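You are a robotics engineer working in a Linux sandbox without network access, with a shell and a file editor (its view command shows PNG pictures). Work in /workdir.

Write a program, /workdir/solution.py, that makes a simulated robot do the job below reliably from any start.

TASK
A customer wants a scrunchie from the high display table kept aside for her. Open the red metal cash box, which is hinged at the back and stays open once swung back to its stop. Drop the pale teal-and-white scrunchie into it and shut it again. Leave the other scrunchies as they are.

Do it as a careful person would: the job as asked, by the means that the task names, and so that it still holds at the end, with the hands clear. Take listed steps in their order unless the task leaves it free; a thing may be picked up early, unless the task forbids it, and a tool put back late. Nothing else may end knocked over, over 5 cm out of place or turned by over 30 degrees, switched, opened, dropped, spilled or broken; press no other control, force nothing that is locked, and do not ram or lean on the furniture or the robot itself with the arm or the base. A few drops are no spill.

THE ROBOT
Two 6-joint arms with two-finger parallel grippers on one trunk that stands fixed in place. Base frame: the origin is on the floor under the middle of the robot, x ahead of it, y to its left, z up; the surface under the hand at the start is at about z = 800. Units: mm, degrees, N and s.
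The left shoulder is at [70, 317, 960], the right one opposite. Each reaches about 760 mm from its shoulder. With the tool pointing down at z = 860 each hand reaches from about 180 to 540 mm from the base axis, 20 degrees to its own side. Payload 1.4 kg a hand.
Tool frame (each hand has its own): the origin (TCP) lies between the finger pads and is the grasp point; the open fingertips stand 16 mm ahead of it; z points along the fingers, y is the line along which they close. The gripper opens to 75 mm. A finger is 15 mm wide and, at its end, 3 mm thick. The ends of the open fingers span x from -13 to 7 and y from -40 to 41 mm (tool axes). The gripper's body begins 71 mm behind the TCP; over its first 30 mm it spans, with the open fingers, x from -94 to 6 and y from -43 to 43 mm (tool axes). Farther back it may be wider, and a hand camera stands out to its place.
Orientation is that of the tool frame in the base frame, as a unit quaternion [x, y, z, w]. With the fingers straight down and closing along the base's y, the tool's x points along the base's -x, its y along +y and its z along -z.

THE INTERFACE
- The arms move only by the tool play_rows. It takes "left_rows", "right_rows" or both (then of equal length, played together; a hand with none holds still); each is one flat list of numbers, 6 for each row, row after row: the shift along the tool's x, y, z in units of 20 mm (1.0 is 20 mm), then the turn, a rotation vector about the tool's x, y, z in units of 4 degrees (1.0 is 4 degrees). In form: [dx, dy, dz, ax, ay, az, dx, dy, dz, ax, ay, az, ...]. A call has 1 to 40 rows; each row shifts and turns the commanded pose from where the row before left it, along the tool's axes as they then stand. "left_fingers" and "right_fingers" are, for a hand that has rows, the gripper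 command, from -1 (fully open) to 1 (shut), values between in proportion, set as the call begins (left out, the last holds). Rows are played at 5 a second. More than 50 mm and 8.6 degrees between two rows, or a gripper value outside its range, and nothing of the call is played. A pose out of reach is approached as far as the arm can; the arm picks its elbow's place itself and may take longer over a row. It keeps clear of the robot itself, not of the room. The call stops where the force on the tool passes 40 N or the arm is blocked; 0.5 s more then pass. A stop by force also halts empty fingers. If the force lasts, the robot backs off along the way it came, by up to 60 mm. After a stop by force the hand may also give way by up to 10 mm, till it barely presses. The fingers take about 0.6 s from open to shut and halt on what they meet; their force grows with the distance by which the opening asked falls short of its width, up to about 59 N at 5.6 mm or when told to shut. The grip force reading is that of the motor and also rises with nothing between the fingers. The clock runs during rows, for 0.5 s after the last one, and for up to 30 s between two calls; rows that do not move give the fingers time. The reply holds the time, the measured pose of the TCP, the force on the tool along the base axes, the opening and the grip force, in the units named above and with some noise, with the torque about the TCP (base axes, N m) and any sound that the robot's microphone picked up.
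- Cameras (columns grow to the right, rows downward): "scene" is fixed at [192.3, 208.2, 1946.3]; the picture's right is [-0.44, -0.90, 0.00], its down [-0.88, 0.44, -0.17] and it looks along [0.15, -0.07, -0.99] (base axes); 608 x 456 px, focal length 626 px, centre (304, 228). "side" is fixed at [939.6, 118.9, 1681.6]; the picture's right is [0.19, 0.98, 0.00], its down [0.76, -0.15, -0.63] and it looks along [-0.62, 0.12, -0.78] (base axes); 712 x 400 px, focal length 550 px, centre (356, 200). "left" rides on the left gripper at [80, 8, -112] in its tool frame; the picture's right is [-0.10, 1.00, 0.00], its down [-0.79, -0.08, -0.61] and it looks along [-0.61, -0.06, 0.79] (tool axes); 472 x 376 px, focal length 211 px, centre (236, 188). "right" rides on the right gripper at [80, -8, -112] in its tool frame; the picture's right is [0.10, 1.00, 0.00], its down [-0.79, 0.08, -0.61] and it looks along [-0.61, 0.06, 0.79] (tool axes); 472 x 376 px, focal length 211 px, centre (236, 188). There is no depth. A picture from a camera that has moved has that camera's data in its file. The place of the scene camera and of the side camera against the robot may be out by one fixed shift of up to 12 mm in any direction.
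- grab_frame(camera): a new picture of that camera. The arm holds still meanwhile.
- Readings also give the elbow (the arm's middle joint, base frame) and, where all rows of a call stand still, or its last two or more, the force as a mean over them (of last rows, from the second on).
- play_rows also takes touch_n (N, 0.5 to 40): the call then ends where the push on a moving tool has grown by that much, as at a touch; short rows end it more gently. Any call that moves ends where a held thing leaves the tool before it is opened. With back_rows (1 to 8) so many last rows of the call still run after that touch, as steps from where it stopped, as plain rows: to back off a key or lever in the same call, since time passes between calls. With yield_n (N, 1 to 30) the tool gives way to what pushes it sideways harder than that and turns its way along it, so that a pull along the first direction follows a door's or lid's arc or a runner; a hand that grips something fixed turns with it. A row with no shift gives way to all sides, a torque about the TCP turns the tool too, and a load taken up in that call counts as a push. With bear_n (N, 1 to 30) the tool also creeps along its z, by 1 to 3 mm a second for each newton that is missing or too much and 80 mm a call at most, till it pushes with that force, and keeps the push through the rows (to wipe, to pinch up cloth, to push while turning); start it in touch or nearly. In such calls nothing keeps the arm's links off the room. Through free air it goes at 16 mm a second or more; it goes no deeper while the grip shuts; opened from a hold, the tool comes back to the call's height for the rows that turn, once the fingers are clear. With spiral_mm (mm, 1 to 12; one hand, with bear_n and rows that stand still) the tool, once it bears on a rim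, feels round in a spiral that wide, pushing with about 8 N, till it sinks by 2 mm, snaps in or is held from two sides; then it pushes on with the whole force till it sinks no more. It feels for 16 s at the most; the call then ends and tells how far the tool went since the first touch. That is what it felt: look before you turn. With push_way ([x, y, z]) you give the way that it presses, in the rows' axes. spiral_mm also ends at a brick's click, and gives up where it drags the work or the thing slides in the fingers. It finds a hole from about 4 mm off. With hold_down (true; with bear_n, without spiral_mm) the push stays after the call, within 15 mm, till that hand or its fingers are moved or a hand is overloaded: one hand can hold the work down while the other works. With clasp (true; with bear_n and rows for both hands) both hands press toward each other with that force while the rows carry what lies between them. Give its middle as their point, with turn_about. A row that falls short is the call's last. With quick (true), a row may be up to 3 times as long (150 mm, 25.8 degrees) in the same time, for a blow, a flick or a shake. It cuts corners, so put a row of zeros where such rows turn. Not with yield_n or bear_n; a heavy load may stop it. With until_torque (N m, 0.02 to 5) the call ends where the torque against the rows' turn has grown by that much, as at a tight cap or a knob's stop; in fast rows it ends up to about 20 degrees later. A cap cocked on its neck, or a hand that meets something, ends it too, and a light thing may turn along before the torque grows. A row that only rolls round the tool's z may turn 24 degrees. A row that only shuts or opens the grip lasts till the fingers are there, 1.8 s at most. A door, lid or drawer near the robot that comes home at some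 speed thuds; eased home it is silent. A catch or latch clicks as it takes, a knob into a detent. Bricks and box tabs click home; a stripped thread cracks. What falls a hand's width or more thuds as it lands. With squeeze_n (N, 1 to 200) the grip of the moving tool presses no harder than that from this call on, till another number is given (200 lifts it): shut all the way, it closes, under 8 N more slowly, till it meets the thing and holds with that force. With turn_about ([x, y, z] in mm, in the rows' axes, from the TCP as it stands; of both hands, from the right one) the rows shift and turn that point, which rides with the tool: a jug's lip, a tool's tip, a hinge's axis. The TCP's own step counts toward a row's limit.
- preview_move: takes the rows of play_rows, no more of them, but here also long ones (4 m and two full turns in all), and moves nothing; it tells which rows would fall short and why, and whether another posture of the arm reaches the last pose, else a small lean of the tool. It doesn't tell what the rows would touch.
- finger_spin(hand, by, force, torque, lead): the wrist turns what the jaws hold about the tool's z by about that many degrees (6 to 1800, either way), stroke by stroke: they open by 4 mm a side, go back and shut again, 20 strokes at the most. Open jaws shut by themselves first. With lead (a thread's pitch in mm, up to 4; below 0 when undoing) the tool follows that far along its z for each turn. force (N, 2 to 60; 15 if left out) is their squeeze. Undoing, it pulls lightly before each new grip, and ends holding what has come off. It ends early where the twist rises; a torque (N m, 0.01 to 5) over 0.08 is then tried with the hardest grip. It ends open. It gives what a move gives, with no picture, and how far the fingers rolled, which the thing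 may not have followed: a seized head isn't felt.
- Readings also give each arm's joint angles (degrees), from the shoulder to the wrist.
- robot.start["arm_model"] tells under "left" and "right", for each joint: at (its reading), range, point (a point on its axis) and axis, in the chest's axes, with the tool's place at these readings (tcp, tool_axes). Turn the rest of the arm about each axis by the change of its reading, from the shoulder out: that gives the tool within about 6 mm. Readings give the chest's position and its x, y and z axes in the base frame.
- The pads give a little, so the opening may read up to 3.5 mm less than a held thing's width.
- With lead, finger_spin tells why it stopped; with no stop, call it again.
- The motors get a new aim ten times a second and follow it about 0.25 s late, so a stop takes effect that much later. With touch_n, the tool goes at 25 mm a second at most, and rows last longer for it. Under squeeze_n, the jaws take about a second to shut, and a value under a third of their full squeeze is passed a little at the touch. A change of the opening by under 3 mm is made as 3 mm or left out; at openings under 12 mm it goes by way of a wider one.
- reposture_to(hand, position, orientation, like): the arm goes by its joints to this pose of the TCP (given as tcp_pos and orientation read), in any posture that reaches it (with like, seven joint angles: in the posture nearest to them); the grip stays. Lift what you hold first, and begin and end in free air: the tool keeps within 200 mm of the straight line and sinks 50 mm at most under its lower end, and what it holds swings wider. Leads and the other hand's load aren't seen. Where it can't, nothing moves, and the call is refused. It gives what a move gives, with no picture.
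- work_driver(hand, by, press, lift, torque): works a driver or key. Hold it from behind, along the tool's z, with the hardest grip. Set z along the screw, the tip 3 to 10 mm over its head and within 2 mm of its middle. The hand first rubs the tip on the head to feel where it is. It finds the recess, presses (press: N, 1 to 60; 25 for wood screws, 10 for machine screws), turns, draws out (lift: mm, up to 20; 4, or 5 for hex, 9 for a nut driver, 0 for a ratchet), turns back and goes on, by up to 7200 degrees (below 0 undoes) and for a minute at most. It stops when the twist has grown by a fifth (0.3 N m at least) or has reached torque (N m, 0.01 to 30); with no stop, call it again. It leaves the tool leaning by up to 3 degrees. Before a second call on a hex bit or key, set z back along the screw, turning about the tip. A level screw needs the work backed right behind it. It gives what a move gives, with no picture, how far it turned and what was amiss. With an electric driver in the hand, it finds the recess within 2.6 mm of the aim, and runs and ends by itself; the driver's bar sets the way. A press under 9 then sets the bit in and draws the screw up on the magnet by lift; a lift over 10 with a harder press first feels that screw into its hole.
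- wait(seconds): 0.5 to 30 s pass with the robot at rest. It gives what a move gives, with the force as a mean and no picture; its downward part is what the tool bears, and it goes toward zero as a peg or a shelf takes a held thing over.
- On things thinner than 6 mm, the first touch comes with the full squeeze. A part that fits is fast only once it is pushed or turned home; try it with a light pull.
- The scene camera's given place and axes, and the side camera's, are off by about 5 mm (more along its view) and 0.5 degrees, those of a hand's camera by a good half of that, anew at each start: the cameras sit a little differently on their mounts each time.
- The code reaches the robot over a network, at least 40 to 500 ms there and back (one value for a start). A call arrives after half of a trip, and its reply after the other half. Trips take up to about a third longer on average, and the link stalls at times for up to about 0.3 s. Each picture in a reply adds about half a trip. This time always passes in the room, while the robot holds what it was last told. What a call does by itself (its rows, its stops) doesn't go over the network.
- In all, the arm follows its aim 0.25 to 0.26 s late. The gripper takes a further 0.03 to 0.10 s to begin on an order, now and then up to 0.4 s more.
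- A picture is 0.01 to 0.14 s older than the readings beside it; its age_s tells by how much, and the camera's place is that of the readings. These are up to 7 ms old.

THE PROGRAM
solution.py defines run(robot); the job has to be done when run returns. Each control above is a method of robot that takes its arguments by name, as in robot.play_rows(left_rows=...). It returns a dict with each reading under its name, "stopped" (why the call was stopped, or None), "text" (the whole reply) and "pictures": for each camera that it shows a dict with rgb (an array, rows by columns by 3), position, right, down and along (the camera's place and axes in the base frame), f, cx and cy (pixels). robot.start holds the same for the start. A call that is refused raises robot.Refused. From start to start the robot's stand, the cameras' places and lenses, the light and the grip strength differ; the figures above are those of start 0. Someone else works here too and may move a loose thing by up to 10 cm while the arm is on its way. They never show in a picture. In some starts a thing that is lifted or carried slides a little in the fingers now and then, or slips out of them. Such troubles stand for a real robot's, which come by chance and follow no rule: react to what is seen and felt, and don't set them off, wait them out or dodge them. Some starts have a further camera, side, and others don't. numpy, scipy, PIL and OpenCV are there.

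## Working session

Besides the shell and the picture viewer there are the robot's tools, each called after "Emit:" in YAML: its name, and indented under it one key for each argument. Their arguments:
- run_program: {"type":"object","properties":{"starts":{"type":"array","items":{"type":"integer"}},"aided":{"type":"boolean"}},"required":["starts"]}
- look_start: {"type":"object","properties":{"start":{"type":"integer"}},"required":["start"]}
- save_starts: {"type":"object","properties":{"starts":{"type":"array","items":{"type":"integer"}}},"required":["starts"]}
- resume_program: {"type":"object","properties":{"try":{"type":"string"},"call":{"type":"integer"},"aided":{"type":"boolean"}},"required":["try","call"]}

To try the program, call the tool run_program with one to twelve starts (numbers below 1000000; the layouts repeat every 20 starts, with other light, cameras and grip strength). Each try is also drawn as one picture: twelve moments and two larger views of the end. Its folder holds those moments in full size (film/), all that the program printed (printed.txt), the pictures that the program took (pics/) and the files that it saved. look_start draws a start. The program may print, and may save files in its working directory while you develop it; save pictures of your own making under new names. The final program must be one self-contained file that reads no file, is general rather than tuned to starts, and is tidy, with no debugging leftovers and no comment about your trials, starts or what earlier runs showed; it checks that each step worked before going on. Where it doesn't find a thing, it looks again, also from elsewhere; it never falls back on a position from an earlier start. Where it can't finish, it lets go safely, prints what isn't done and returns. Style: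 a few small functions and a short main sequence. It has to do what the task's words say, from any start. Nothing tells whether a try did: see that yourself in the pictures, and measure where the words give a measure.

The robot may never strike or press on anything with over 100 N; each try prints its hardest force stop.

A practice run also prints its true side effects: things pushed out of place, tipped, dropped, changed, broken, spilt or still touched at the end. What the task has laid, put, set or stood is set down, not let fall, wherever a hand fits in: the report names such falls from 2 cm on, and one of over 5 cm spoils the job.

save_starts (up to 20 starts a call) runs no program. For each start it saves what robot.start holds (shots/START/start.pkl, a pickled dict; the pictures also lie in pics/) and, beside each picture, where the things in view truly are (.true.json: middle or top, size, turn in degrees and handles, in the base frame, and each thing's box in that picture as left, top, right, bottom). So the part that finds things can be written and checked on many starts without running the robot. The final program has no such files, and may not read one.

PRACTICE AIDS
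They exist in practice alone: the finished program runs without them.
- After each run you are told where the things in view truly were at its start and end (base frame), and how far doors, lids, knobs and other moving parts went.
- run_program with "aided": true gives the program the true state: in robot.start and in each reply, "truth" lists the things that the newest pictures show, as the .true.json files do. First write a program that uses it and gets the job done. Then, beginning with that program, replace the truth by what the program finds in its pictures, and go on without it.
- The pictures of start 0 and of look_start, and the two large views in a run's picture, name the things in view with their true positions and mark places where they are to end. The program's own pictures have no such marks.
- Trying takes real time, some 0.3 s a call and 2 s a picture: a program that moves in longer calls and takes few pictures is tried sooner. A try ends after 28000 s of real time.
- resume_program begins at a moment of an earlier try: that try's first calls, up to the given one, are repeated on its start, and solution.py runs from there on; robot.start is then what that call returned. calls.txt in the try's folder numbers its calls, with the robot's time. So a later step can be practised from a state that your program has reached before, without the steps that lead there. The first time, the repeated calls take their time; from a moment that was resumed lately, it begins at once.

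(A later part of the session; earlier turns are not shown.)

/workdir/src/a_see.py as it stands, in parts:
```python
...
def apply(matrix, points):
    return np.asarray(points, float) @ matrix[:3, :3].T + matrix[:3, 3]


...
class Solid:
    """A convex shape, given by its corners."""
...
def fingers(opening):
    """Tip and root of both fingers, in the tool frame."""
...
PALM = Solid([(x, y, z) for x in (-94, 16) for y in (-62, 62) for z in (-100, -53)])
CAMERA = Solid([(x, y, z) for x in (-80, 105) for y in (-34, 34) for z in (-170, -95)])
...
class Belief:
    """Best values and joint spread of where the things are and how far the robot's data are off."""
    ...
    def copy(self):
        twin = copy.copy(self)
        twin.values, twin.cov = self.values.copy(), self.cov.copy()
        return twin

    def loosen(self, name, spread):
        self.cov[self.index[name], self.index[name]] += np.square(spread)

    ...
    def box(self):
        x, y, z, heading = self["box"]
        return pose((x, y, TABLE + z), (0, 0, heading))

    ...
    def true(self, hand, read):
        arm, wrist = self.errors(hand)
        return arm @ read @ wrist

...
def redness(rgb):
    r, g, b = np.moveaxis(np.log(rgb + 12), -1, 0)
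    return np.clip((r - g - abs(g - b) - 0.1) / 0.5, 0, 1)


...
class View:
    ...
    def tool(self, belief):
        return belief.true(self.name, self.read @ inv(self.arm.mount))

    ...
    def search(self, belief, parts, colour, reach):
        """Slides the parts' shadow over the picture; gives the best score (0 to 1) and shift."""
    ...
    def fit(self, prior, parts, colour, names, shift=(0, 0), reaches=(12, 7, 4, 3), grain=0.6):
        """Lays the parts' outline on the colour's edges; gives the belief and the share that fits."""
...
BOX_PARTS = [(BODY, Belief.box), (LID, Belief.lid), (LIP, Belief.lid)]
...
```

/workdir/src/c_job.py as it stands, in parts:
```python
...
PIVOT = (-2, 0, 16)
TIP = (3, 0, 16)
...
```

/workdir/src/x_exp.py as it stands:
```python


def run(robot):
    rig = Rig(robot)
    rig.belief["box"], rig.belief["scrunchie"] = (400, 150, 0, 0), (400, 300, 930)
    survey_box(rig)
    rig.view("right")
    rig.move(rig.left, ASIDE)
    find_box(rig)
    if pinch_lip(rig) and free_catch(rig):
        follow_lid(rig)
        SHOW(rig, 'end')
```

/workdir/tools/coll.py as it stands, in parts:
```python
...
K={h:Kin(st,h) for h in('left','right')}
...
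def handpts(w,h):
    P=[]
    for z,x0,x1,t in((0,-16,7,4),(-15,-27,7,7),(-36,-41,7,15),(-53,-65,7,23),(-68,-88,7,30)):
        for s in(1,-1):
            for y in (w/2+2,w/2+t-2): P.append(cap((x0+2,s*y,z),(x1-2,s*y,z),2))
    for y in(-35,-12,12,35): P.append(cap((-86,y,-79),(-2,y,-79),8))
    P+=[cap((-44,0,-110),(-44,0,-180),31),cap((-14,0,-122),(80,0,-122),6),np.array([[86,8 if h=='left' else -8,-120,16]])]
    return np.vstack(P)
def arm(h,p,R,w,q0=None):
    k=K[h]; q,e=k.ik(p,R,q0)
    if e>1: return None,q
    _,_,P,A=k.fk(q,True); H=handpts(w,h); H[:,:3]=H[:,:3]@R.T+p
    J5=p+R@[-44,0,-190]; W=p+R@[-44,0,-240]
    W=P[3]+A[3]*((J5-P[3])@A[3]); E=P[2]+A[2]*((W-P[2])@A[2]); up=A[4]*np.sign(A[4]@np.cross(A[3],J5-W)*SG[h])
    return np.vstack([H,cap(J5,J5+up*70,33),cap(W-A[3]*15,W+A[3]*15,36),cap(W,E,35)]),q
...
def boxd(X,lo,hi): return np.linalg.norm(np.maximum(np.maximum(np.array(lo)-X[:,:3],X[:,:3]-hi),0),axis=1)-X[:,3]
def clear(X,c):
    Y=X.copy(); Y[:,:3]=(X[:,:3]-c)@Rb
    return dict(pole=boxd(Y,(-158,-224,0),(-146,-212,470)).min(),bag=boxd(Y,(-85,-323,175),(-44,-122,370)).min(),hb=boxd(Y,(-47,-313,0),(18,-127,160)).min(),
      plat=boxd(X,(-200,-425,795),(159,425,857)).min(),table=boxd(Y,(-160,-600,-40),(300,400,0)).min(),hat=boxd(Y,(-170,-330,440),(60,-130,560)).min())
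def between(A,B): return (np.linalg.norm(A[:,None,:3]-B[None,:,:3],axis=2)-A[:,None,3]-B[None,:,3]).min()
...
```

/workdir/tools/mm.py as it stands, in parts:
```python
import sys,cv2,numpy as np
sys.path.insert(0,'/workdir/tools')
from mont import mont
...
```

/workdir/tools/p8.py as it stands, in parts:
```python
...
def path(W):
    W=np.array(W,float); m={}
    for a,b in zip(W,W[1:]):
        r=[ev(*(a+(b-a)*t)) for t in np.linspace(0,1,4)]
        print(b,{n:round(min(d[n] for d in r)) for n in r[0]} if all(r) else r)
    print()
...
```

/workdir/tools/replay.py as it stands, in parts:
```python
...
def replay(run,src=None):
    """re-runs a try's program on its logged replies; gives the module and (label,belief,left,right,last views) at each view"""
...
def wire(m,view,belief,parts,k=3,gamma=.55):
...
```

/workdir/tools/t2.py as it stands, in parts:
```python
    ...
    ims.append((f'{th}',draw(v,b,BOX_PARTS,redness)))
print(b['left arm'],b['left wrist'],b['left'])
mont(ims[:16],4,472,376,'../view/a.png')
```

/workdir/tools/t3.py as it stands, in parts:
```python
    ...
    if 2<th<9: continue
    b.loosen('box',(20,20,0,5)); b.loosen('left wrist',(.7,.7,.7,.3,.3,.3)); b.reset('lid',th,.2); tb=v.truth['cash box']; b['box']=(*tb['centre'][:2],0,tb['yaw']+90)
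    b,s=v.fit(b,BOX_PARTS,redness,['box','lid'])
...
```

View /workdir/view/a.png

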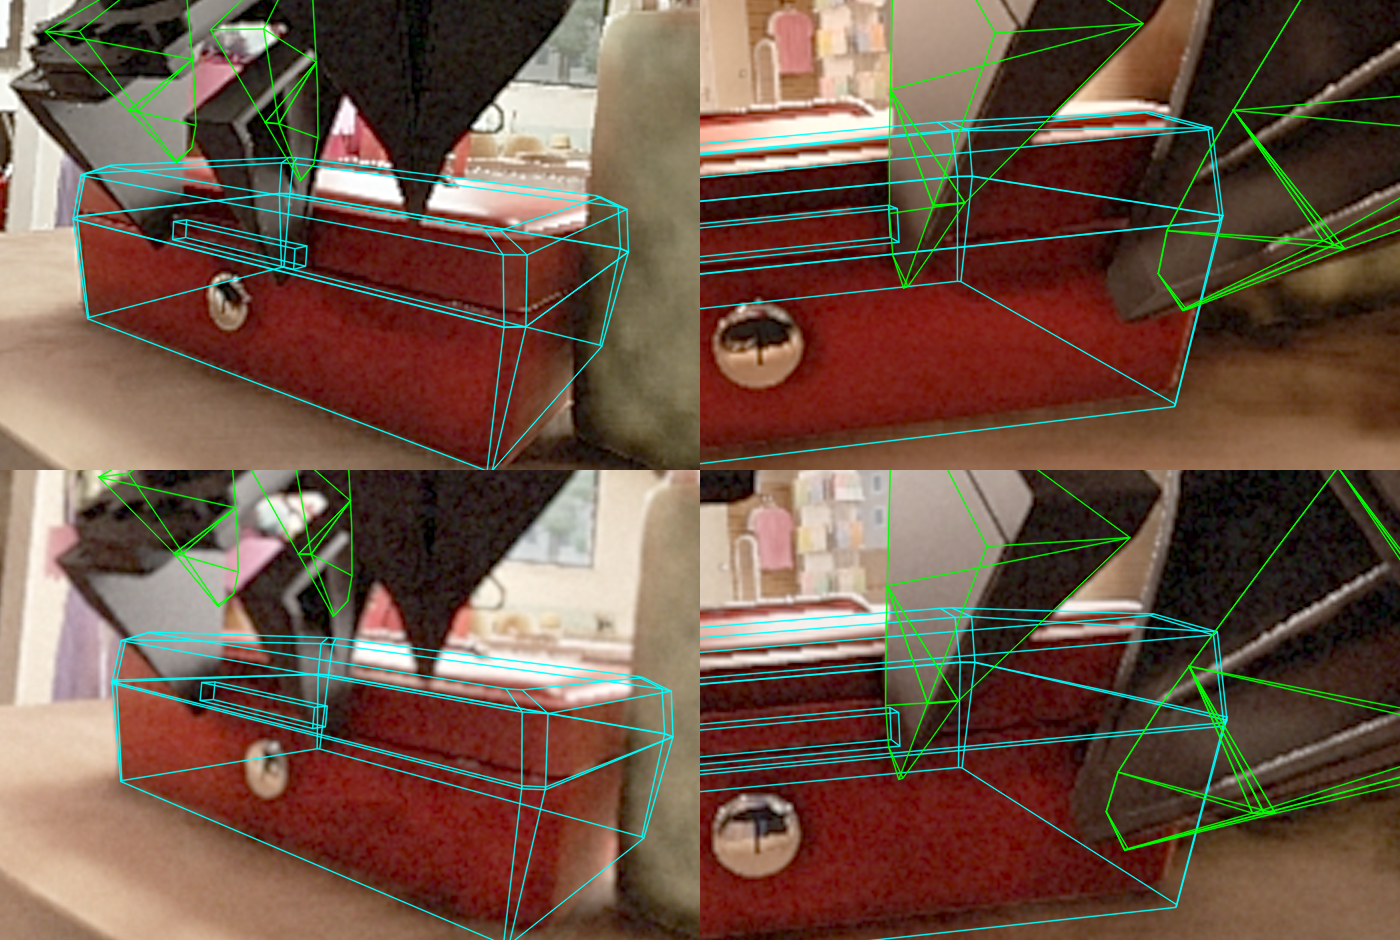

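```bash
cd /workdir; cat > /tmp/w.py <<'E'
import sys; sys.path.insert(0,'/workdir/tools')
from replay import *
np.set_printoptions(precision=1,suppress=True,linewidth=200)
out=[]
for run in ('026_start6','026_start1'):
    m,got=replay(run); globals().update({k:v for k,v in m.items() if k[0]!='_'})
    i=[k for k,g in enumerate(got) if g[0].name=='right'][1]
    view,b,l,r=got[i]; tip=lambda b,r:apply(inv(b.box())@b.true('right',r.read),TIP)
    hand=lambda a,ex=[]:[(s,lambda b:b.true(a.side,a.read)) for s in fingers(a.width)+ex]
    view.gripper=view.gripper[:5]+hand(l,[PALM,CAMERA])
    unred=lambda rgb:1-redness(rgb)
    print('prior',tip(b,r),'old',tip(got[i+1][1],r))
    lv=[g for g in got if g[0].name=='left'][-3:]
    v,_,l3,r3=lv[0]; v.gripper=v.gripper[:5]
    b.loosen('box',(5,3,0,1)); b,sh=v.fit(b,BOX_PARTS,redness,['box']); print('left box',sh,apply(inv(b.box())@b.true('left',l.read),PIVOT))
    sc,shift=view.search(b,BOX_PARTS,redness,40)
    view.gripper+=BOX_PARTS[1:]
    b1,sh=view.fit(b,BOX_PARTS[:1],redness,['box'],shift); print('body',tip(b1,r),sh)
    view.gripper=view.gripper[:-2]
    b2,sh=view.fit(b1,view.gripper[5:9],unred,['left arm','left wrist'],reaches=(12,8,4,3)); print('fingers',tip(b2,r),sh)
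    parts=[(p,(255,255,0)) for p in BOX_PARTS]+[(p,(0,255,0)) for p in view.gripper[5:9]]
    a=wire(m,view,b2,parts)[430:900,300:1000]
    b3,sh=v.fit(b2,hand(r3),unred,['right arm','right wrist'],reaches=(20,12,6,3)); print('from left',tip(b3,r),sh)
    parts=[(p,(255,255,0)) for p in BOX_PARTS]+[(p,(0,255,0)) for p in hand(r3)]
    out.append(np.hstack([a,wire(m,v,b2,parts)[330:800,660:1360]]))
    for g in lv: print('  ',tip(b2,g[3]),tip(b3,g[3]))
cv2.imwrite('view/a.png',np.vstack(out))
E
python3 /tmp/w.py
```

```text
prior [-134.9 -116.8   87.5] old [-150.1 -117.6   79.8]
left box 0.5583756345177665 [-89.1   2.9  54. ]
body [-151.1 -121.9  104.7] 0.7553191489361702
fingers [-170.7 -118.2  103.8] 0.46296296296296297
from left [-170.7 -118.2  103.8] 0
   [-122.3  -98.    47.9] [-122.3  -98.    47.9]
   [-117.5  -67.9   31.1] [-117.5  -67.9   31.1]
   [-109.8  -55.    22.1] [-109.8  -55.    22.1]
prior [-138.9 -119.7   84.6] old [-149.9 -124.4   85.3]
left box 0.42105263157894735 [-88.8  -1.5  54.7]
body [-148.2 -123.4   92.4] 0.4842105263157895
fingers [-159.7 -120.7   92.4] 0.5932203389830508
from left [-159.7 -120.6   93.1] 0.08771929824561403
   [-108.8  -89.9   33.9] [-105.1  -91.5   38.2]
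   [-102.   -59.8   18.5] [-96.5 -62.2  24.1]
   [-96.6 -46.8  11.4] [-90.3 -49.4  17.4]
```

View /workdir/view/a.png

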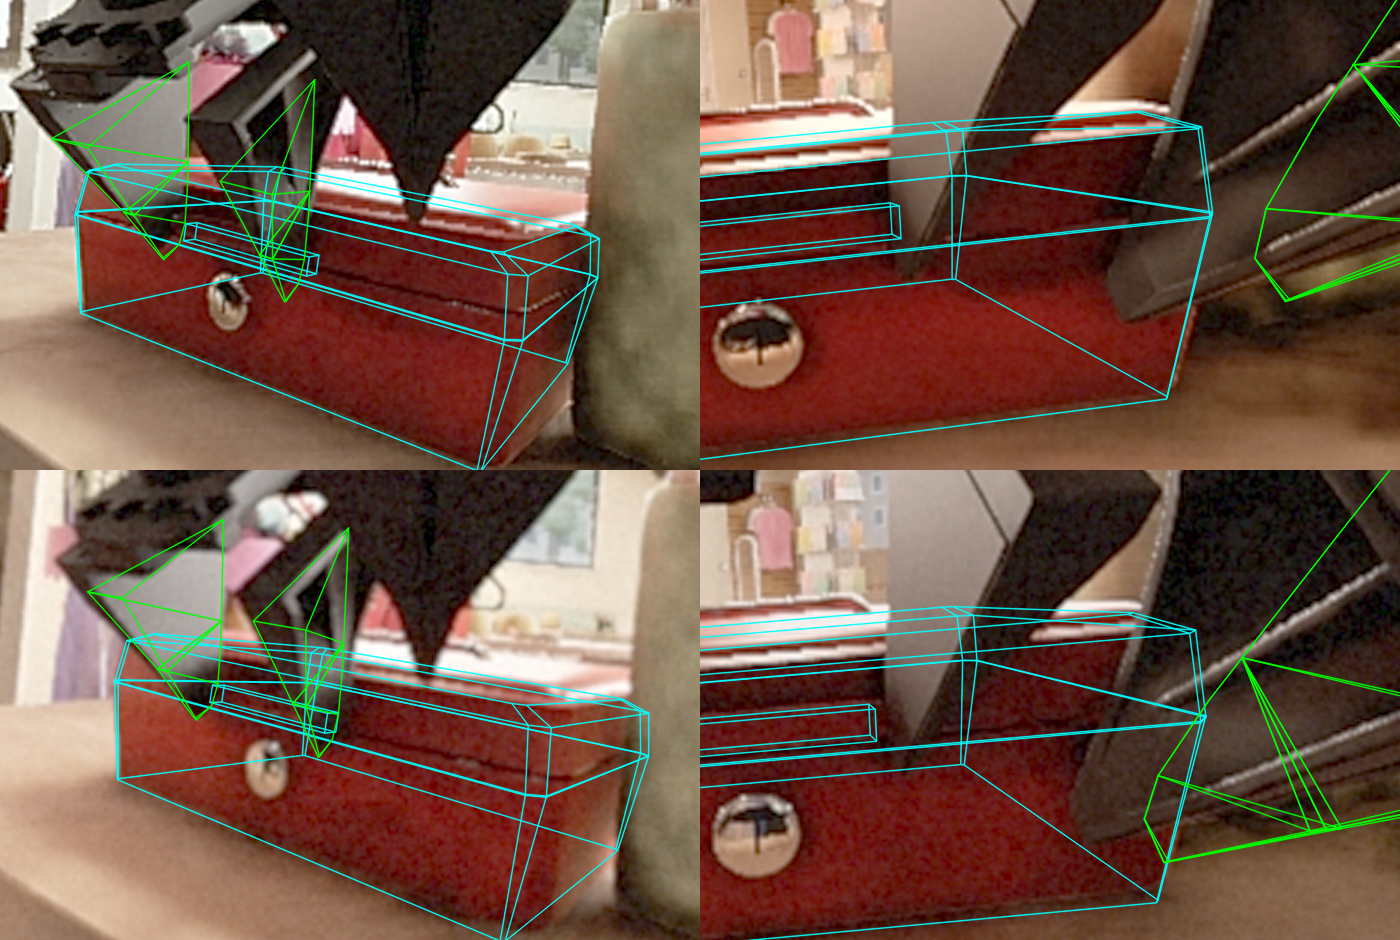

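```bash
cd /workdir; cat > /tmp/w.py <<'E'
import sys; sys.path.insert(0,'/workdir/tools')
from replay import *
np.set_printoptions(precision=1,suppress=True,linewidth=200)
out=[]
for run in ('026_start6','026_start1'):
    m,got=replay(run); globals().update({k:v for k,v in m.items() if k[0]!='_'})
    FRONT=Solid([(x+t,y,z) for x,y,z in((-75.7,-95,0),(-75.7,115,0),(-83.2,120,48),(-83.2,-95,48)) for t in(0,1)])
    i=[k for k,g in enumerate(got) if g[0].name=='right'][1]
    view,b,l,r=got[i]
    def tip(b,r):
        T=inv(b.box())@b.true('right',r.read); z=T[:3,2]; y=T[:3,1]
        return np.r_[apply(T,TIP),np.degrees([np.arctan2(z[1],z[0]),-np.arcsin(z[2]),np.arcsin(y[2])])]
    hand=lambda a,ex=[]:[(s,lambda b:b.true(a.side,a.read)) for s in fingers(a.width)+ex]
    view.gripper=view.gripper[:5]+hand(l,[PALM,CAMERA])
    unred=lambda rgb:1-redness(rgb)
    print('prior',tip(b,r),'old',tip(got[i+1][1],r))
    lv=[g for g in got if g[0].name=='left'][-3:]
    v,_,l3,r3=lv[0]; v.gripper=v.gripper[:5]
    b0=got[i-1]; moved=(apply(inv(b.box())@b.true('left',l.read),PIVOT)-(-88.5,0,0))*(1,1,0); print(moved)
    b['box']+=np.r_[b.box()[:3,:3]@moved,0]
    sc,shift=view.search(b,BOX_PARTS,redness,40)
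    b1,sh=view.fit(b,[(FRONT,Belief.box)],redness,['box'],shift); print('front',tip(b1,r),sh)
    parts=[(p,(255,255,0)) for p in BOX_PARTS]+[(p,(0,255,0)) for p in view.gripper[5:9]]
    H=hand(r3)
    sc,shift=v.search(b1,H,unred,30); print(sc,shift)
    b3,sh=v.fit(b1,H[::2],unred,['right arm','right wrist'],shift,reaches=(8,5,3,3)); print('from left',tip(b3,r),sh)
    a=wire(m,view,b3,parts)[430:900,300:1000]
    parts=[(p,(255,255,0)) for p in BOX_PARTS]+[(p,(0,255,0)) for p in hand(lv[2][3])]
    out.append(np.hstack([a,wire(m,lv[2][0],b3,parts)[330:800,660:1360]]))
    for g in lv: print('  ',tip(b1,g[3]),tip(b3,g[3]))
cv2.imwrite('view/a.png',np.vstack(out))
E
python3 /tmp/w.py
```

```text
prior [-134.9 -116.8   87.5   30.1   37.6    0.3] old [-150.1 -117.6   79.8   25.3   31.3   -4. ]
[2.7 1.4 0. ]
front [-137.8 -120.3   84.8   29.7   36.1   -0.2] 0.5463917525773195
0.32303518056869507 [16  8]
from left [-138.1 -106.7   86.5   27.8   37.4   -0.4] 0.2714285714285714
   [-91.  -93.   31.   41.   30.7  16.1] [-91.6 -79.7  33.   39.6  32.4  16.1]
   [-88.5 -61.8  16.1  42.8  24.   28. ] [-88.7 -48.5  18.5  41.8  25.8  28.1]
   [-81.8 -47.8   8.   43.4  22.1  29.8] [-81.9 -34.7  10.5  42.5  23.9  29.9]
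prior [-138.9 -119.7   84.6   30.3   38.6    0.2] old [-149.9 -124.4   85.3   30.1   32.7   -3.1]
[7.1 0.8 0. ]
front [-143.4 -116.8   88.4   31.2   35.4   -1.6] 0.4387755102040816
0.28610309958457947 [20 -4]
from left [-138.5 -109.6   86.2   31.4   35.5   -1.3] 0.2361111111111111
   [-93.1 -84.4  30.2  36.5  29.   13.5] [-88.5 -76.7  28.1  36.7  29.1  13.8]
   [-86.8 -54.1  15.3  37.8  22.7  25.5] [-82.2 -46.1  13.5  38.   22.8  25.8]
   [-81.6 -40.9   8.3  38.5  21.6  27.4] [-77.1 -32.9   6.6  38.7  21.7  27.7]
```

View /workdir/view/a.png

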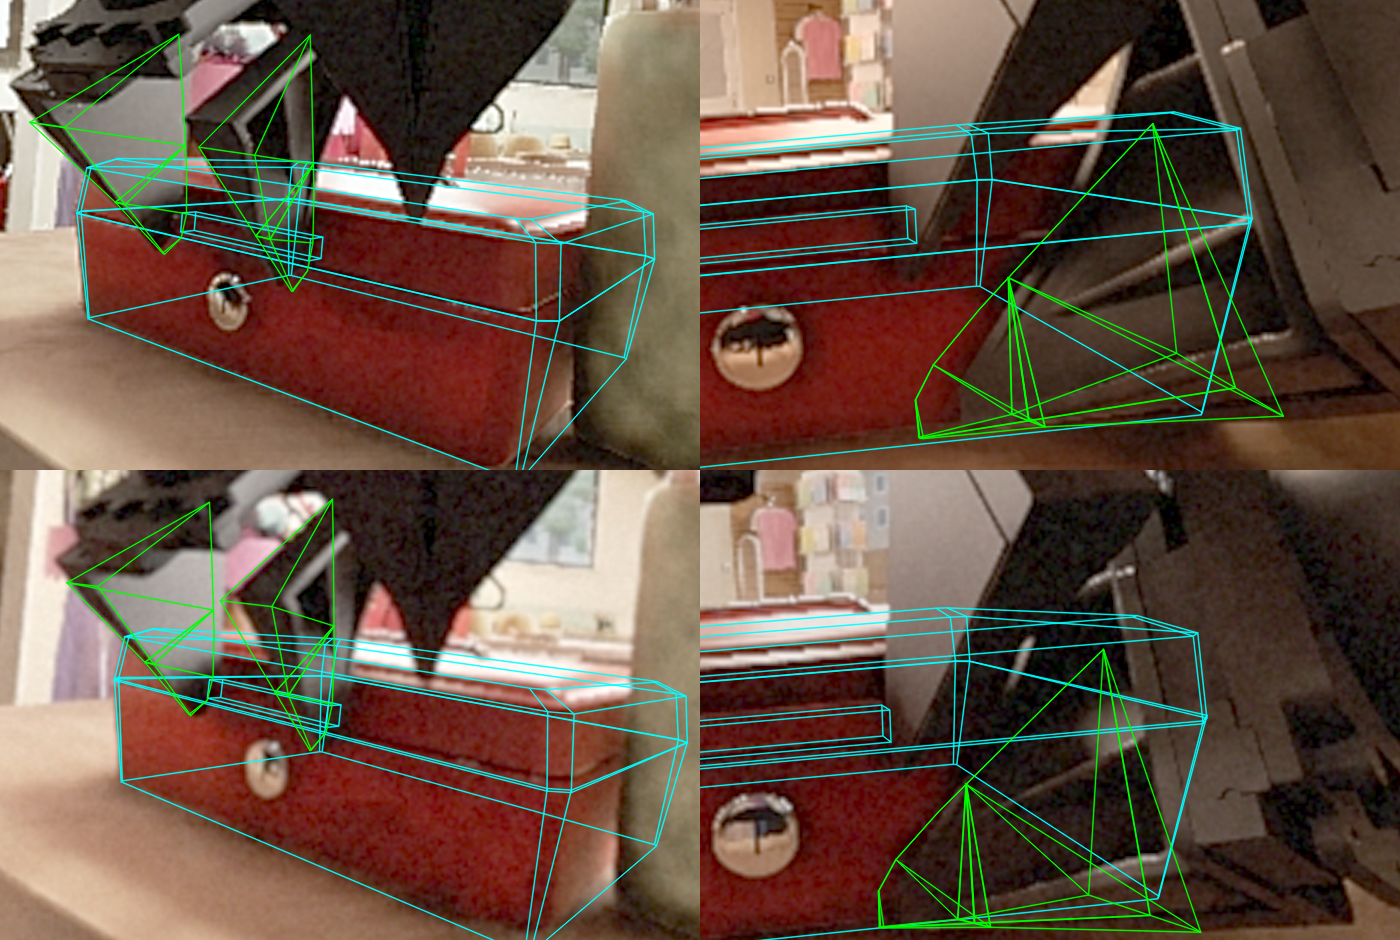

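```bash
cd /workdir/tools; sed -i 's/((0,-16,7,4),(-15,-27,7,7),(-36,-41,7,15),(-53,-65,7,23),(-68,-88,7,30))/((14,-6,7,3),(0,-20,7,4),(-15,-34,7,7),(-36,-56,7,15),(-53,-74,7,23),(-68,-91,7,30))/' coll.py; cat > p10.py <<'E'
from coll import *
from multiprocessing import Pool
from scipy.optimize import minimize
CS=[np.array(c,float) for c in((386,172,800),(457,243,800))]
R=tool(11,47,0); LAS=[arm('left',c+Rb@[-89,0,51]-R@[-2,0,16],R,69)[0] for c in CS]
WT=dict(pole=.6,bag=.4,hb=.7,plat=1,table=1.2,left=1,box=1.2,lim=1.5)
def ev(x,l,z,hd,ph,roll,lay=(0,1)):
    out=[]
    for i in lay:
        c,LA=CS[i],LAS[i]
        R=tool(11+hd,ph,roll); p=c+Rb@[x,l,z]-R@[3,0,16]; A,q=arm('right',p,R,0,np.array([55,44,110,-40,96,11+roll*.9]))
        if A is None: return None
        far=(A[:,:3]-p)@R[:,2]<-30
        d=clear(A,c); d['table']=clear(A[far],c)['table']; d['left']=between(A,LA)
        Y=A.copy(); Y[:,:3]=(A[:,:3]-c)@Rb
        d['box']=boxd(Y[far],(-84,-125,0),(83,125,82)).min(); del d['hat']
        d['lim']=np.minimum(q-K['right'].rng[:,0],K['right'].rng[:,1]-q).min()
        out.append(d)
    return {n:round(min(d[n] for d in out),1) for n in out[0]}
sc=lambda d:min(v*WT[n] for n,v in d.items()) if d else -99
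def job(k):
    l,x0=k
    r=minimize(lambda v:-sc(ev(-79,l,14,*v))+.05*v[0],x0,method='Nelder-Mead',options=dict(maxfev=110,initial_simplex=np.r_[[x0],x0+np.diag([6,4,12])]))
    return l,r.x.round(),{n:round(v) for n,v in (ev(-79,l,14,*r.x) or {}).items()}
if __name__=='__main__':
    keys=[(l,np.array(x0,float)) for l in(-10,-20,-30,-40) for x0 in((50,26,-90),(42,22,-70),(45,28,-105))]
    with Pool(2) as P:
        for r in P.map(job,keys): print(*r)
E
time python3 p10.py
```

```text
-10 [ 57.  21. -93.] {'pole': 47, 'bag': 84, 'hb': 14, 'plat': 12, 'table': 6, 'left': 8, 'box': 16, 'lim': 20}
-10 [ 55.  21. -91.] {'pole': 52, 'bag': 88, 'hb': 19, 'plat': 9, 'table': 6, 'left': 8, 'box': 17, 'lim': 20}
-10 [ 55.  20. -90.] {'pole': 53, 'bag': 90, 'hb': 20, 'plat': 8, 'table': 6, 'left': 8, 'box': 17, 'lim': 19}
-20 [ 56.  22. -91.] {'pole': 49, 'bag': 86, 'hb': 17, 'plat': 14, 'table': 8, 'left': 10, 'box': 16, 'lim': 20}
-20 [ 56.  22. -92.] {'pole': 47, 'bag': 84, 'hb': 15, 'plat': 15, 'table': 8, 'left': 10, 'box': 16, 'lim': 20}
-20 [ 56.  23. -98.] {'pole': 48, 'bag': 73, 'hb': 15, 'plat': 15, 'table': 8, 'left': 10, 'box': 17, 'lim': 18}
-30 [ 55.  23. -91.] {'pole': 50, 'bag': 84, 'hb': 19, 'plat': 16, 'table': 10, 'left': 12, 'box': 16, 'lim': 21}
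-30 [ 54.  24. -95.] {'pole': 50, 'bag': 76, 'hb': 19, 'plat': 16, 'table': 10, 'left': 12, 'box': 17, 'lim': 21}
-30 [  53.   25. -101.] {'pole': 51, 'bag': 66, 'hb': 19, 'plat': 16, 'table': 10, 'left': 12, 'box': 18, 'lim': 16}
-40 [ 52.  26. -97.] {'pole': 49, 'bag': 70, 'hb': 24, 'plat': 18, 'table': 13, 'left': 16, 'box': 18, 'lim': 20}
-40 [ 51.  26. -99.] {'pole': 50, 'bag': 67, 'hb': 24, 'plat': 17, 'table': 13, 'left': 16, 'box': 19, 'lim': 18}
-40 [  51.   27. -103.] {'pole': 53, 'bag': 59, 'hb': 23, 'plat': 18, 'table': 13, 'left': 15, 'box': 19, 'lim': 14}
real	1m11.432s
user	2m8.536s
sys	0m11.429s
```

```bash
cd /workdir; ls; ls src tools runs | head -100; cat mk.sh mkx.sh; wc -l src/*.py
```

```text
body.py
head.py
lib0.py
mk.sh
mkx.sh
pics
runs
shots
solution.py
src
start0
tools
view
runs:
002_start12
003_start4
004_start12
006_start12
007_start12
008_start12
009_start12
010_start0
010_start1
010_start2
010_start3
010_start4
010_start5
011_start12
012_start0
013_start12
014_start12
015_start12
016_start12
017_start0
018_start12
019_start0
020_start12
021_start2
022_start3
023_start3
024_start1
024_start4
024_start5
024_start6
025_start1
025_start5
025_start6
026_start1
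026_start6

src:
a_see.py
b_move.py
c_job.py
c_job_v1.py
c_job_v2.py
x_exp.py
z_dev.py

tools:
an.py
ba.py
coll.py
common.py
dv.py
fing.py
g.py
jo.py
jo2.py
kin.py
mm.py
mom.py
mont.py
o.sh
p10.py
p2.py
p3.py
p4.py
p5.py
p6.py
p7.py
p8.py
p9.py
pathchk.py
pm.py
reach.py
replay.py
shape.py
shape2.py
steps.py
stiff.py
stiff2.py
sum.py
t1.py
t2.py
t3.py
t4.py
t5.py
cd /workdir/src; cat a_see.py b_move.py c_job.py z_dev.py > ../solution.py; python3 -c "import ast;ast.parse(open('../solution.py').read())"
cd /workdir/src; cat a_see.py b_move.py c_job.py x_exp.py z_dev.py > ../solution.py; python3 -c "import ast;ast.parse(open('../solution.py').read())"
  325 src/a_see.py
  116 src/b_move.py
  397 src/c_job.py
  204 src/c_job_v1.py
  207 src/c_job_v2.py
   12 src/x_exp.py
   48 src/z_dev.py
 1309 total
```

```bash
cd /workdir; cat src/a_see.py
```

```text
"""Open the red cash box, put the teal scrunchie into it and shut it again.

Lengths are in mm, angles in degrees and poses are 4 x 4 matrices. The box's own frame has its
origin under its middle, x toward the hinge, y to the left and z up.
"""
import copy

import cv2
import numpy as np
from numpy.linalg import inv, norm
from scipy.spatial import ConvexHull
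from scipy.spatial.transform import Rotation


# ---------------------------------------------------------------- geometry

def pose(shift=(0, 0, 0), turn=(0, 0, 0)):
    matrix = np.eye(4)
    matrix[:3, :3] = cv2.Rodrigues(np.radians(np.array(turn, float)))[0]
    matrix[:3, 3] = shift
    return matrix


def apply(matrix, points):
    return np.asarray(points, float) @ matrix[:3, :3].T + matrix[:3, 3]


def turn_about(point, turn):
    return pose(point, turn) @ pose(np.negative(point))


def turn_of(matrix):
    return Rotation.from_matrix(matrix[:3, :3]).as_rotvec(degrees=True)


def hand_pose(place, heading, pitch, roll=0, point=(0, 0, 0)):
    """The pose that puts a point of the tool at a place, pointing `pitch` below the horizon."""
    return (pose(place, (0, 0, heading)) @ pose(turn=(0, 90 + pitch, 0))
            @ pose(turn=(0, 0, roll)) @ pose(-np.array(point)))


class Solid:
    """A convex shape, given by its corners."""

    def __init__(self, corners):
        hull = ConvexHull(corners)
        self.planes = hull.equations
        pairs = [(f, g, np.delete(hull.simplices[f], k)) for f, others in enumerate(hull.neighbors)
                 for k, g in enumerate(others) if f < g]
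        self.faces = np.array([(f, g) for f, g, _ in pairs])
        self.ends = hull.points[[ends for _, _, ends in pairs]]

    def hit(self, eye, rays):
        """Which of the rays from the eye meet the shape."""
        slope = rays @ self.planes[:, :3].T + 1e-12
        reach = -(self.planes @ np.append(eye, 1)) / slope
        return np.where(slope < 0, reach, 0).max(-1) < np.where(slope > 0, reach, np.inf).min(-1)

    def outline(self, eye, step):
        """Points on the outline as seen from the eye, each with the way out of the shape."""
        facing = (self.planes @ np.append(eye, 1) > 0)[self.faces]
        points, outs = [], []
        for edge in np.flatnonzero(facing[:, 0] != facing[:, 1]):
            a, b = self.ends[edge]
            count = int(norm(b - a) / step + 0.7)
            out = np.cross(a - eye, b - a)
            out *= np.sign(out @ self.planes[self.faces[edge], :3].sum(0)) / norm(out)
            points += [a + (b - a) * (k + 0.5) / count for k in range(count)]
            outs += [out] * count
        return np.reshape(points, (-1, 3)), np.reshape(outs, (-1, 3))


def shell(*levels):
    """A shape from level rectangles with cut corners: (height, half depth, half width, cut)."""
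    return Solid([(sx * (depth - cx), sy * (width - cy), z) for z, depth, width, cut in levels
                  for sx in (-1, 1) for sy in (-1, 1) for cx, cy in ((cut, 0), (0, cut))])


def fingers(opening):
    """Tip and root of both fingers, in the tool frame."""
    waist = [(-26.5, 0, -14.5), (8, 0, -14.5), (8, 6.3, -14.5)]
    tip = [(-1.7, 0, 15.6), (-9.7, 0, 9.3), (-20.9, 0, -5.8), (8, 0, 15), (8, 0.9, 14.5), (8, 3.7, 0)]
    root = [(-41.2, 0, -37.5), (-51, 0, -53.2), (8, 0, -53.2), (8, 22.5, -53.2)]
    return [Solid((np.array(waist + piece) + (0, opening / 2, 0)) * (1, side, 1))
            for side in (1, -1) for piece in (tip, root)]


BODY = shell((0, 75.7, 115.8, 1.3), (53, 83.2, 125, 5.4))
LID = shell((53, 83.2, 125, 5.4), (76, 81.8, 122.9, 6), (81.4, 73.4, 110.4, 4))
LIP = Solid([(x, y, z) for x in (-89, -82) for y in (-35, 35) for z in (57, 65)])
HINGE = np.array([84.5, 0, 54])
LID_STOP = 105
SCRUNCHIE = Solid([(r * np.cos(a), r * np.sin(a), z) for a in np.arange(20) * np.pi / 10
                   for r, z in ((34, -14), (44, -5), (44, 5), (34, 14))])
PALM = Solid([(x, y, z) for x in (-94, 16) for y in (-62, 62) for z in (-100, -53)])
CAMERA = Solid([(x, y, z) for x in (-80, 105) for y in (-34, 34) for z in (-170, -95)])
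TABLE = 800


# ---------------------------------------------------------------- what is known

class Belief:
    """Best values and joint spread of where the things are and how far the robot's data are off."""

    SPREAD = {"box": (300, 300, 4, 40), "lid": (1,), "scrunchie": (300, 300, 100), "ruffle": (2,),
              "scene": (8, 8, 10, 0.5, 0.5, 0.5), "side": (8, 8, 10, 0.5, 0.5, 0.5),
              **{hand + part: spread for hand in ("left", "right") for part, spread in (
                  ("", (3, 3, 3, 0.3, 0.3, 0.3)), (" arm", (4, 4, 4, 1.2, 1.2, 1.2)),
                  (" wrist", (3, 3, 3, 2.5, 2.5, 2.5)))}}

    def __init__(self):
        ends = np.cumsum([len(spread) for spread in self.SPREAD.values()])
        self.index = {name: np.arange(end - len(spread), end)
                      for (name, spread), end in zip(self.SPREAD.items(), ends)}
        self.values = np.zeros(ends[-1])
        self.cov = np.diag(np.concatenate(list(self.SPREAD.values())) ** 2.0)

    def __getitem__(self, name):
        return self.values[self.index[name]]

    def __setitem__(self, name, value):
        self.values[self.index[name]] = value

    def copy(self):
        twin = copy.copy(self)
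        twin.values, twin.cov = self.values.copy(), self.cov.copy()
        return twin

    def loosen(self, name, spread):
        self.cov[self.index[name], self.index[name]] += np.square(spread)

    def reset(self, name, value, spread):
        self[name] = value
        self.cov[self.index[name], :] = self.cov[:, self.index[name]] = 0
        self.loosen(name, spread)

    def fitted(self, prior, misfit, names, scale):
        """Robust Gauss-Newton steps from here that weigh `misfit` (pixels) against the prior."""
        result, firmness = self.copy(), inv(prior.cov)
        for _ in range(3):
            error = misfit(result)
            slopes = np.zeros((len(error), len(self.values)))
            for i in np.concatenate([self.index[name] for name in names]):
                result.values[i] += 0.01
                slopes[:, i] = (misfit(result) - error) / 0.01
                result.values[i] -= 0.01
            weights = min(1, 40 / len(error)) / (scale ** 2 + error ** 2)
            result.cov = inv(firmness + slopes.T * weights @ slopes)
            result.values -= result.cov @ (slopes.T @ (weights * error)
                                           + firmness @ (result.values - prior.values))
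        return result

    def box(self):
        x, y, z, heading = self["box"]
        return pose((x, y, TABLE + z), (0, 0, heading))

    def lid(self, angle=None):
        angle = self["lid"][0] if angle is None else angle
        return self.box() @ turn_about(HINGE, (0, angle, 0))

    def scrunchie(self):
        return pose(self["scrunchie"]) @ np.diag([1 + self["ruffle"][0] / 100] * 3 + [1])

    def errors(self, hand):
        """The two poses between which a read tool pose is put to give the true one."""
        arm, wrist, middle = self[hand + " arm"], self[hand + " wrist"], np.array([380, 200, 900])
        return pose(middle + arm[:3], arm[3:]) @ pose(-middle), pose(wrist[:3], wrist[3:])

    def true(self, hand, read):
        arm, wrist = self.errors(hand)
        return arm @ read @ wrist

    def read(self, hand, true):
        arm, wrist = self.errors(hand)
        return inv(arm) @ true @ inv(wrist)


# ---------------------------------------------------------------- seeing

def redness(rgb):
    r, g, b = np.moveaxis(np.log(rgb + 12), -1, 0)
    return np.clip((r - g - abs(g - b) - 0.1) / 0.5, 0, 1)


def tealness(rgb):
    r, g, b = np.moveaxis(np.log(rgb + 25), -1, 0)
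    return np.clip((g - r) / 0.1, 0, 1) * np.clip((g - b + 0.07) / 0.06, 0, 1) * (rgb[..., 1] > 45)


def paleness(rgb):
    r, g, b = np.moveaxis(np.log(rgb + 25), -1, 0)
    return np.clip((np.minimum(g, b) - r + 0.42) / 0.35, 0, 1) * np.clip((rgb[..., 1] - 30) / 40, 0, 1)


def darkness(rgb):
    return np.clip(5 - np.log(rgb.max(-1) + 25), 0, 1)


def camera_pose(picture):
    matrix = pose(picture["position"])
    axes = np.transpose([picture[axis] for axis in ("right", "down", "along")])
    matrix[:3, :3] = Rotation.from_matrix(axes).as_matrix()
    return matrix


class View:
    """A picture, and how things would show in it for a given belief."""

    def __init__(self, name, picture, arm=None, other=None):
        self.name, self.rgb = name, picture["rgb"].astype(np.float32)
        self.focal, self.centre = picture["f"], np.array([picture["cx"], picture["cy"]]) - 0.5
        self.read, self.arm = camera_pose(picture), arm
        self.unknowns, self.gripper = [name], []
        if arm:
            self.unknowns += [name + " arm", name + " wrist"]
            self.gripper = [(solid, self.tool) for solid in fingers(arm.width) + [PALM]]
        if other:
            self.gripper += [(solid, lambda belief: belief.true(other.side, other.read))
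                             for solid in fingers(other.width) + [PALM, CAMERA]]

    def tool(self, belief):
        return belief.true(self.name, self.read @ inv(self.arm.mount))

    def camera(self, belief):
        given = self.tool(belief) @ self.arm.mount if self.arm else self.read
        return given @ pose(belief[self.name][:3], belief[self.name][3:])

    def pixels(self, belief, frame, points):
        seen = apply(inv(self.camera(belief)) @ frame(belief), points)
        return self.centre + self.focal * seen[:, :2] / np.maximum(seen[:, 2:], 1)

    def shade(self, belief, frame, points, colour):
        """How much of a colour shows at these points, from 0 to 1."""
        at = self.pixels(belief, frame, points).astype(np.float32)
        return colour(cv2.remap(self.rgb, at[None], None, cv2.INTER_LINEAR)).mean()

    def covered(self, belief, parts, pixels):
        rays = np.insert((pixels - self.centre) / self.focal, 2, 1, axis=-1)
        hit = np.zeros(pixels.shape[:-1], bool)
        for solid, frame in parts:
            eye = inv(frame(belief)) @ self.camera(belief)
            hit |= solid.hit(eye[:3, 3], rays @ eye[:3, :3].T)
        return hit

    def outline(self, belief, parts, blockers):
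        """For each part, the points of the common outline that are in plain view, with normals."""
        found = []
        for part in parts:
            solid, frame = part
            eye = (inv(frame(belief)) @ self.camera(belief))[:3, 3]
            points, outs = solid.outline(eye, max(2, 3 * norm(eye) / self.focal))
            at = self.pixels(belief, frame, points)
            normals = self.pixels(belief, frame, points + outs * 0.1) - at
            normals /= norm(normals, axis=1)[:, None] + 1e-9
            keep = np.all((at > 5) & (at < np.array(self.rgb.shape[1::-1]) - 6), axis=1)
            others = [other for other in parts if other is not part] + blockers
            for margin, hiders in ((3, others), (0.3, others), (-3, blockers)):
                keep &= ~self.covered(belief, hiders, at + margin * normals)
            found.append((frame, points[keep], normals[keep]))
        return found

    def edges(self, colour, at, normals, reach):
        """Where the colour ends along each normal, in pixels from `at`; NaN where it does not."""
        steps = np.arange(-reach - 3, reach + 3.1, 0.5)
        grid = (at[:, None] + steps[:, None] * normals[:, None]).astype(np.float32)
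        line = cv2.remap(self.rgb, grid, None, cv2.INTER_LINEAR, borderMode=cv2.BORDER_REPLICATE)
        shade = colour(line)
        drop = (shade[:, :-12] + shade[:, 2:-10] - shade[:, 10:-2] - shade[:, 12:]) / 2
        best = drop.argmax(1)
        window = line[np.arange(len(at))[:, None], best[:, None] + np.arange(13)]
        inside, outside = window[:, :3].mean(1)[:, None], window[:, 10:].mean(1)[:, None]
        share = (((window[:, 2:11] - outside) * (inside - outside)).sum(2)
                 / (((inside - outside) ** 2).sum(2) + 1e-6))
        offset = steps[best + 2] - 0.25 + np.clip(share, 0, 1).sum(1) / 2
        return np.where(drop.max(1) > 0.3, offset, np.nan)

    def search(self, belief, parts, colour, reach):
        """Slides the parts' shadow over the picture; gives the best score (0 to 1) and shift."""
        cell = 4
        shade = cv2.resize(colour(self.rgb), None, fx=1 / cell, fy=1 / cell,
                           interpolation=cv2.INTER_AREA) * 2 - 1
        grid = np.moveaxis(np.indices(shade.shape)[::-1], 0, -1) * cell + (cell - 1) / 2
        shade[self.covered(belief, self.gripper, grid)] = 0
        shadow = self.covered(belief, parts, grid).astype(np.float32)
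        border = cv2.dilate(shadow, np.ones((5, 5))) - shadow
        if not shadow.any() or not border.any():
            return 0, np.zeros(2)
        pad = int(reach / cell)
        scores = cv2.matchTemplate(np.pad(shade, pad),
                                   shadow / shadow.sum() - border / border.sum(), cv2.TM_CCORR)
        _, score, _, where = cv2.minMaxLoc(scores)
        return score / 2, (np.array(where) - pad) * cell

    def fit(self, prior, parts, colour, names, shift=(0, 0), reaches=(12, 7, 4, 3), grain=0.6):
        """Lays the parts' outline on the colour's edges; gives the belief and the share that fits."""
        blockers = [part for part in self.gripper if part not in parts]
        belief, share = prior, 0
        for reach in reaches:
            outline = self.outline(belief, parts, blockers)
            normals = np.concatenate([n for _, _, n in outline])

            def place(guess):
                return np.concatenate([self.pixels(guess, frame, p) for frame, p, _ in outline])

            if len(normals) < 12:
                return prior, 0
            at = place(belief) + shift
            offsets = self.edges(colour, at, normals, reach)
            good = np.isfinite(offsets)
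            if good.sum() < 10:
                return prior, 0

            def misfit(guess):
                return (((place(guess) - at) * normals).sum(1) - offsets)[good]

            if np.any(shift):
                belief = belief.fitted(prior, lambda guess: (place(guess) - at).ravel(),
                                       names + self.unknowns, 5)
            belief = belief.fitted(prior, misfit, names + self.unknowns, max(grain, reach / 5))
            share, shift = np.sum(abs(misfit(belief)) < 2.5 * grain) / len(good), (0, 0)
        return belief, share


BOX_PARTS = [(BODY, Belief.box), (LID, Belief.lid), (LIP, Belief.lid)]
SCRUNCHIE_PARTS = [(SCRUNCHIE, Belief.scrunchie)]
```

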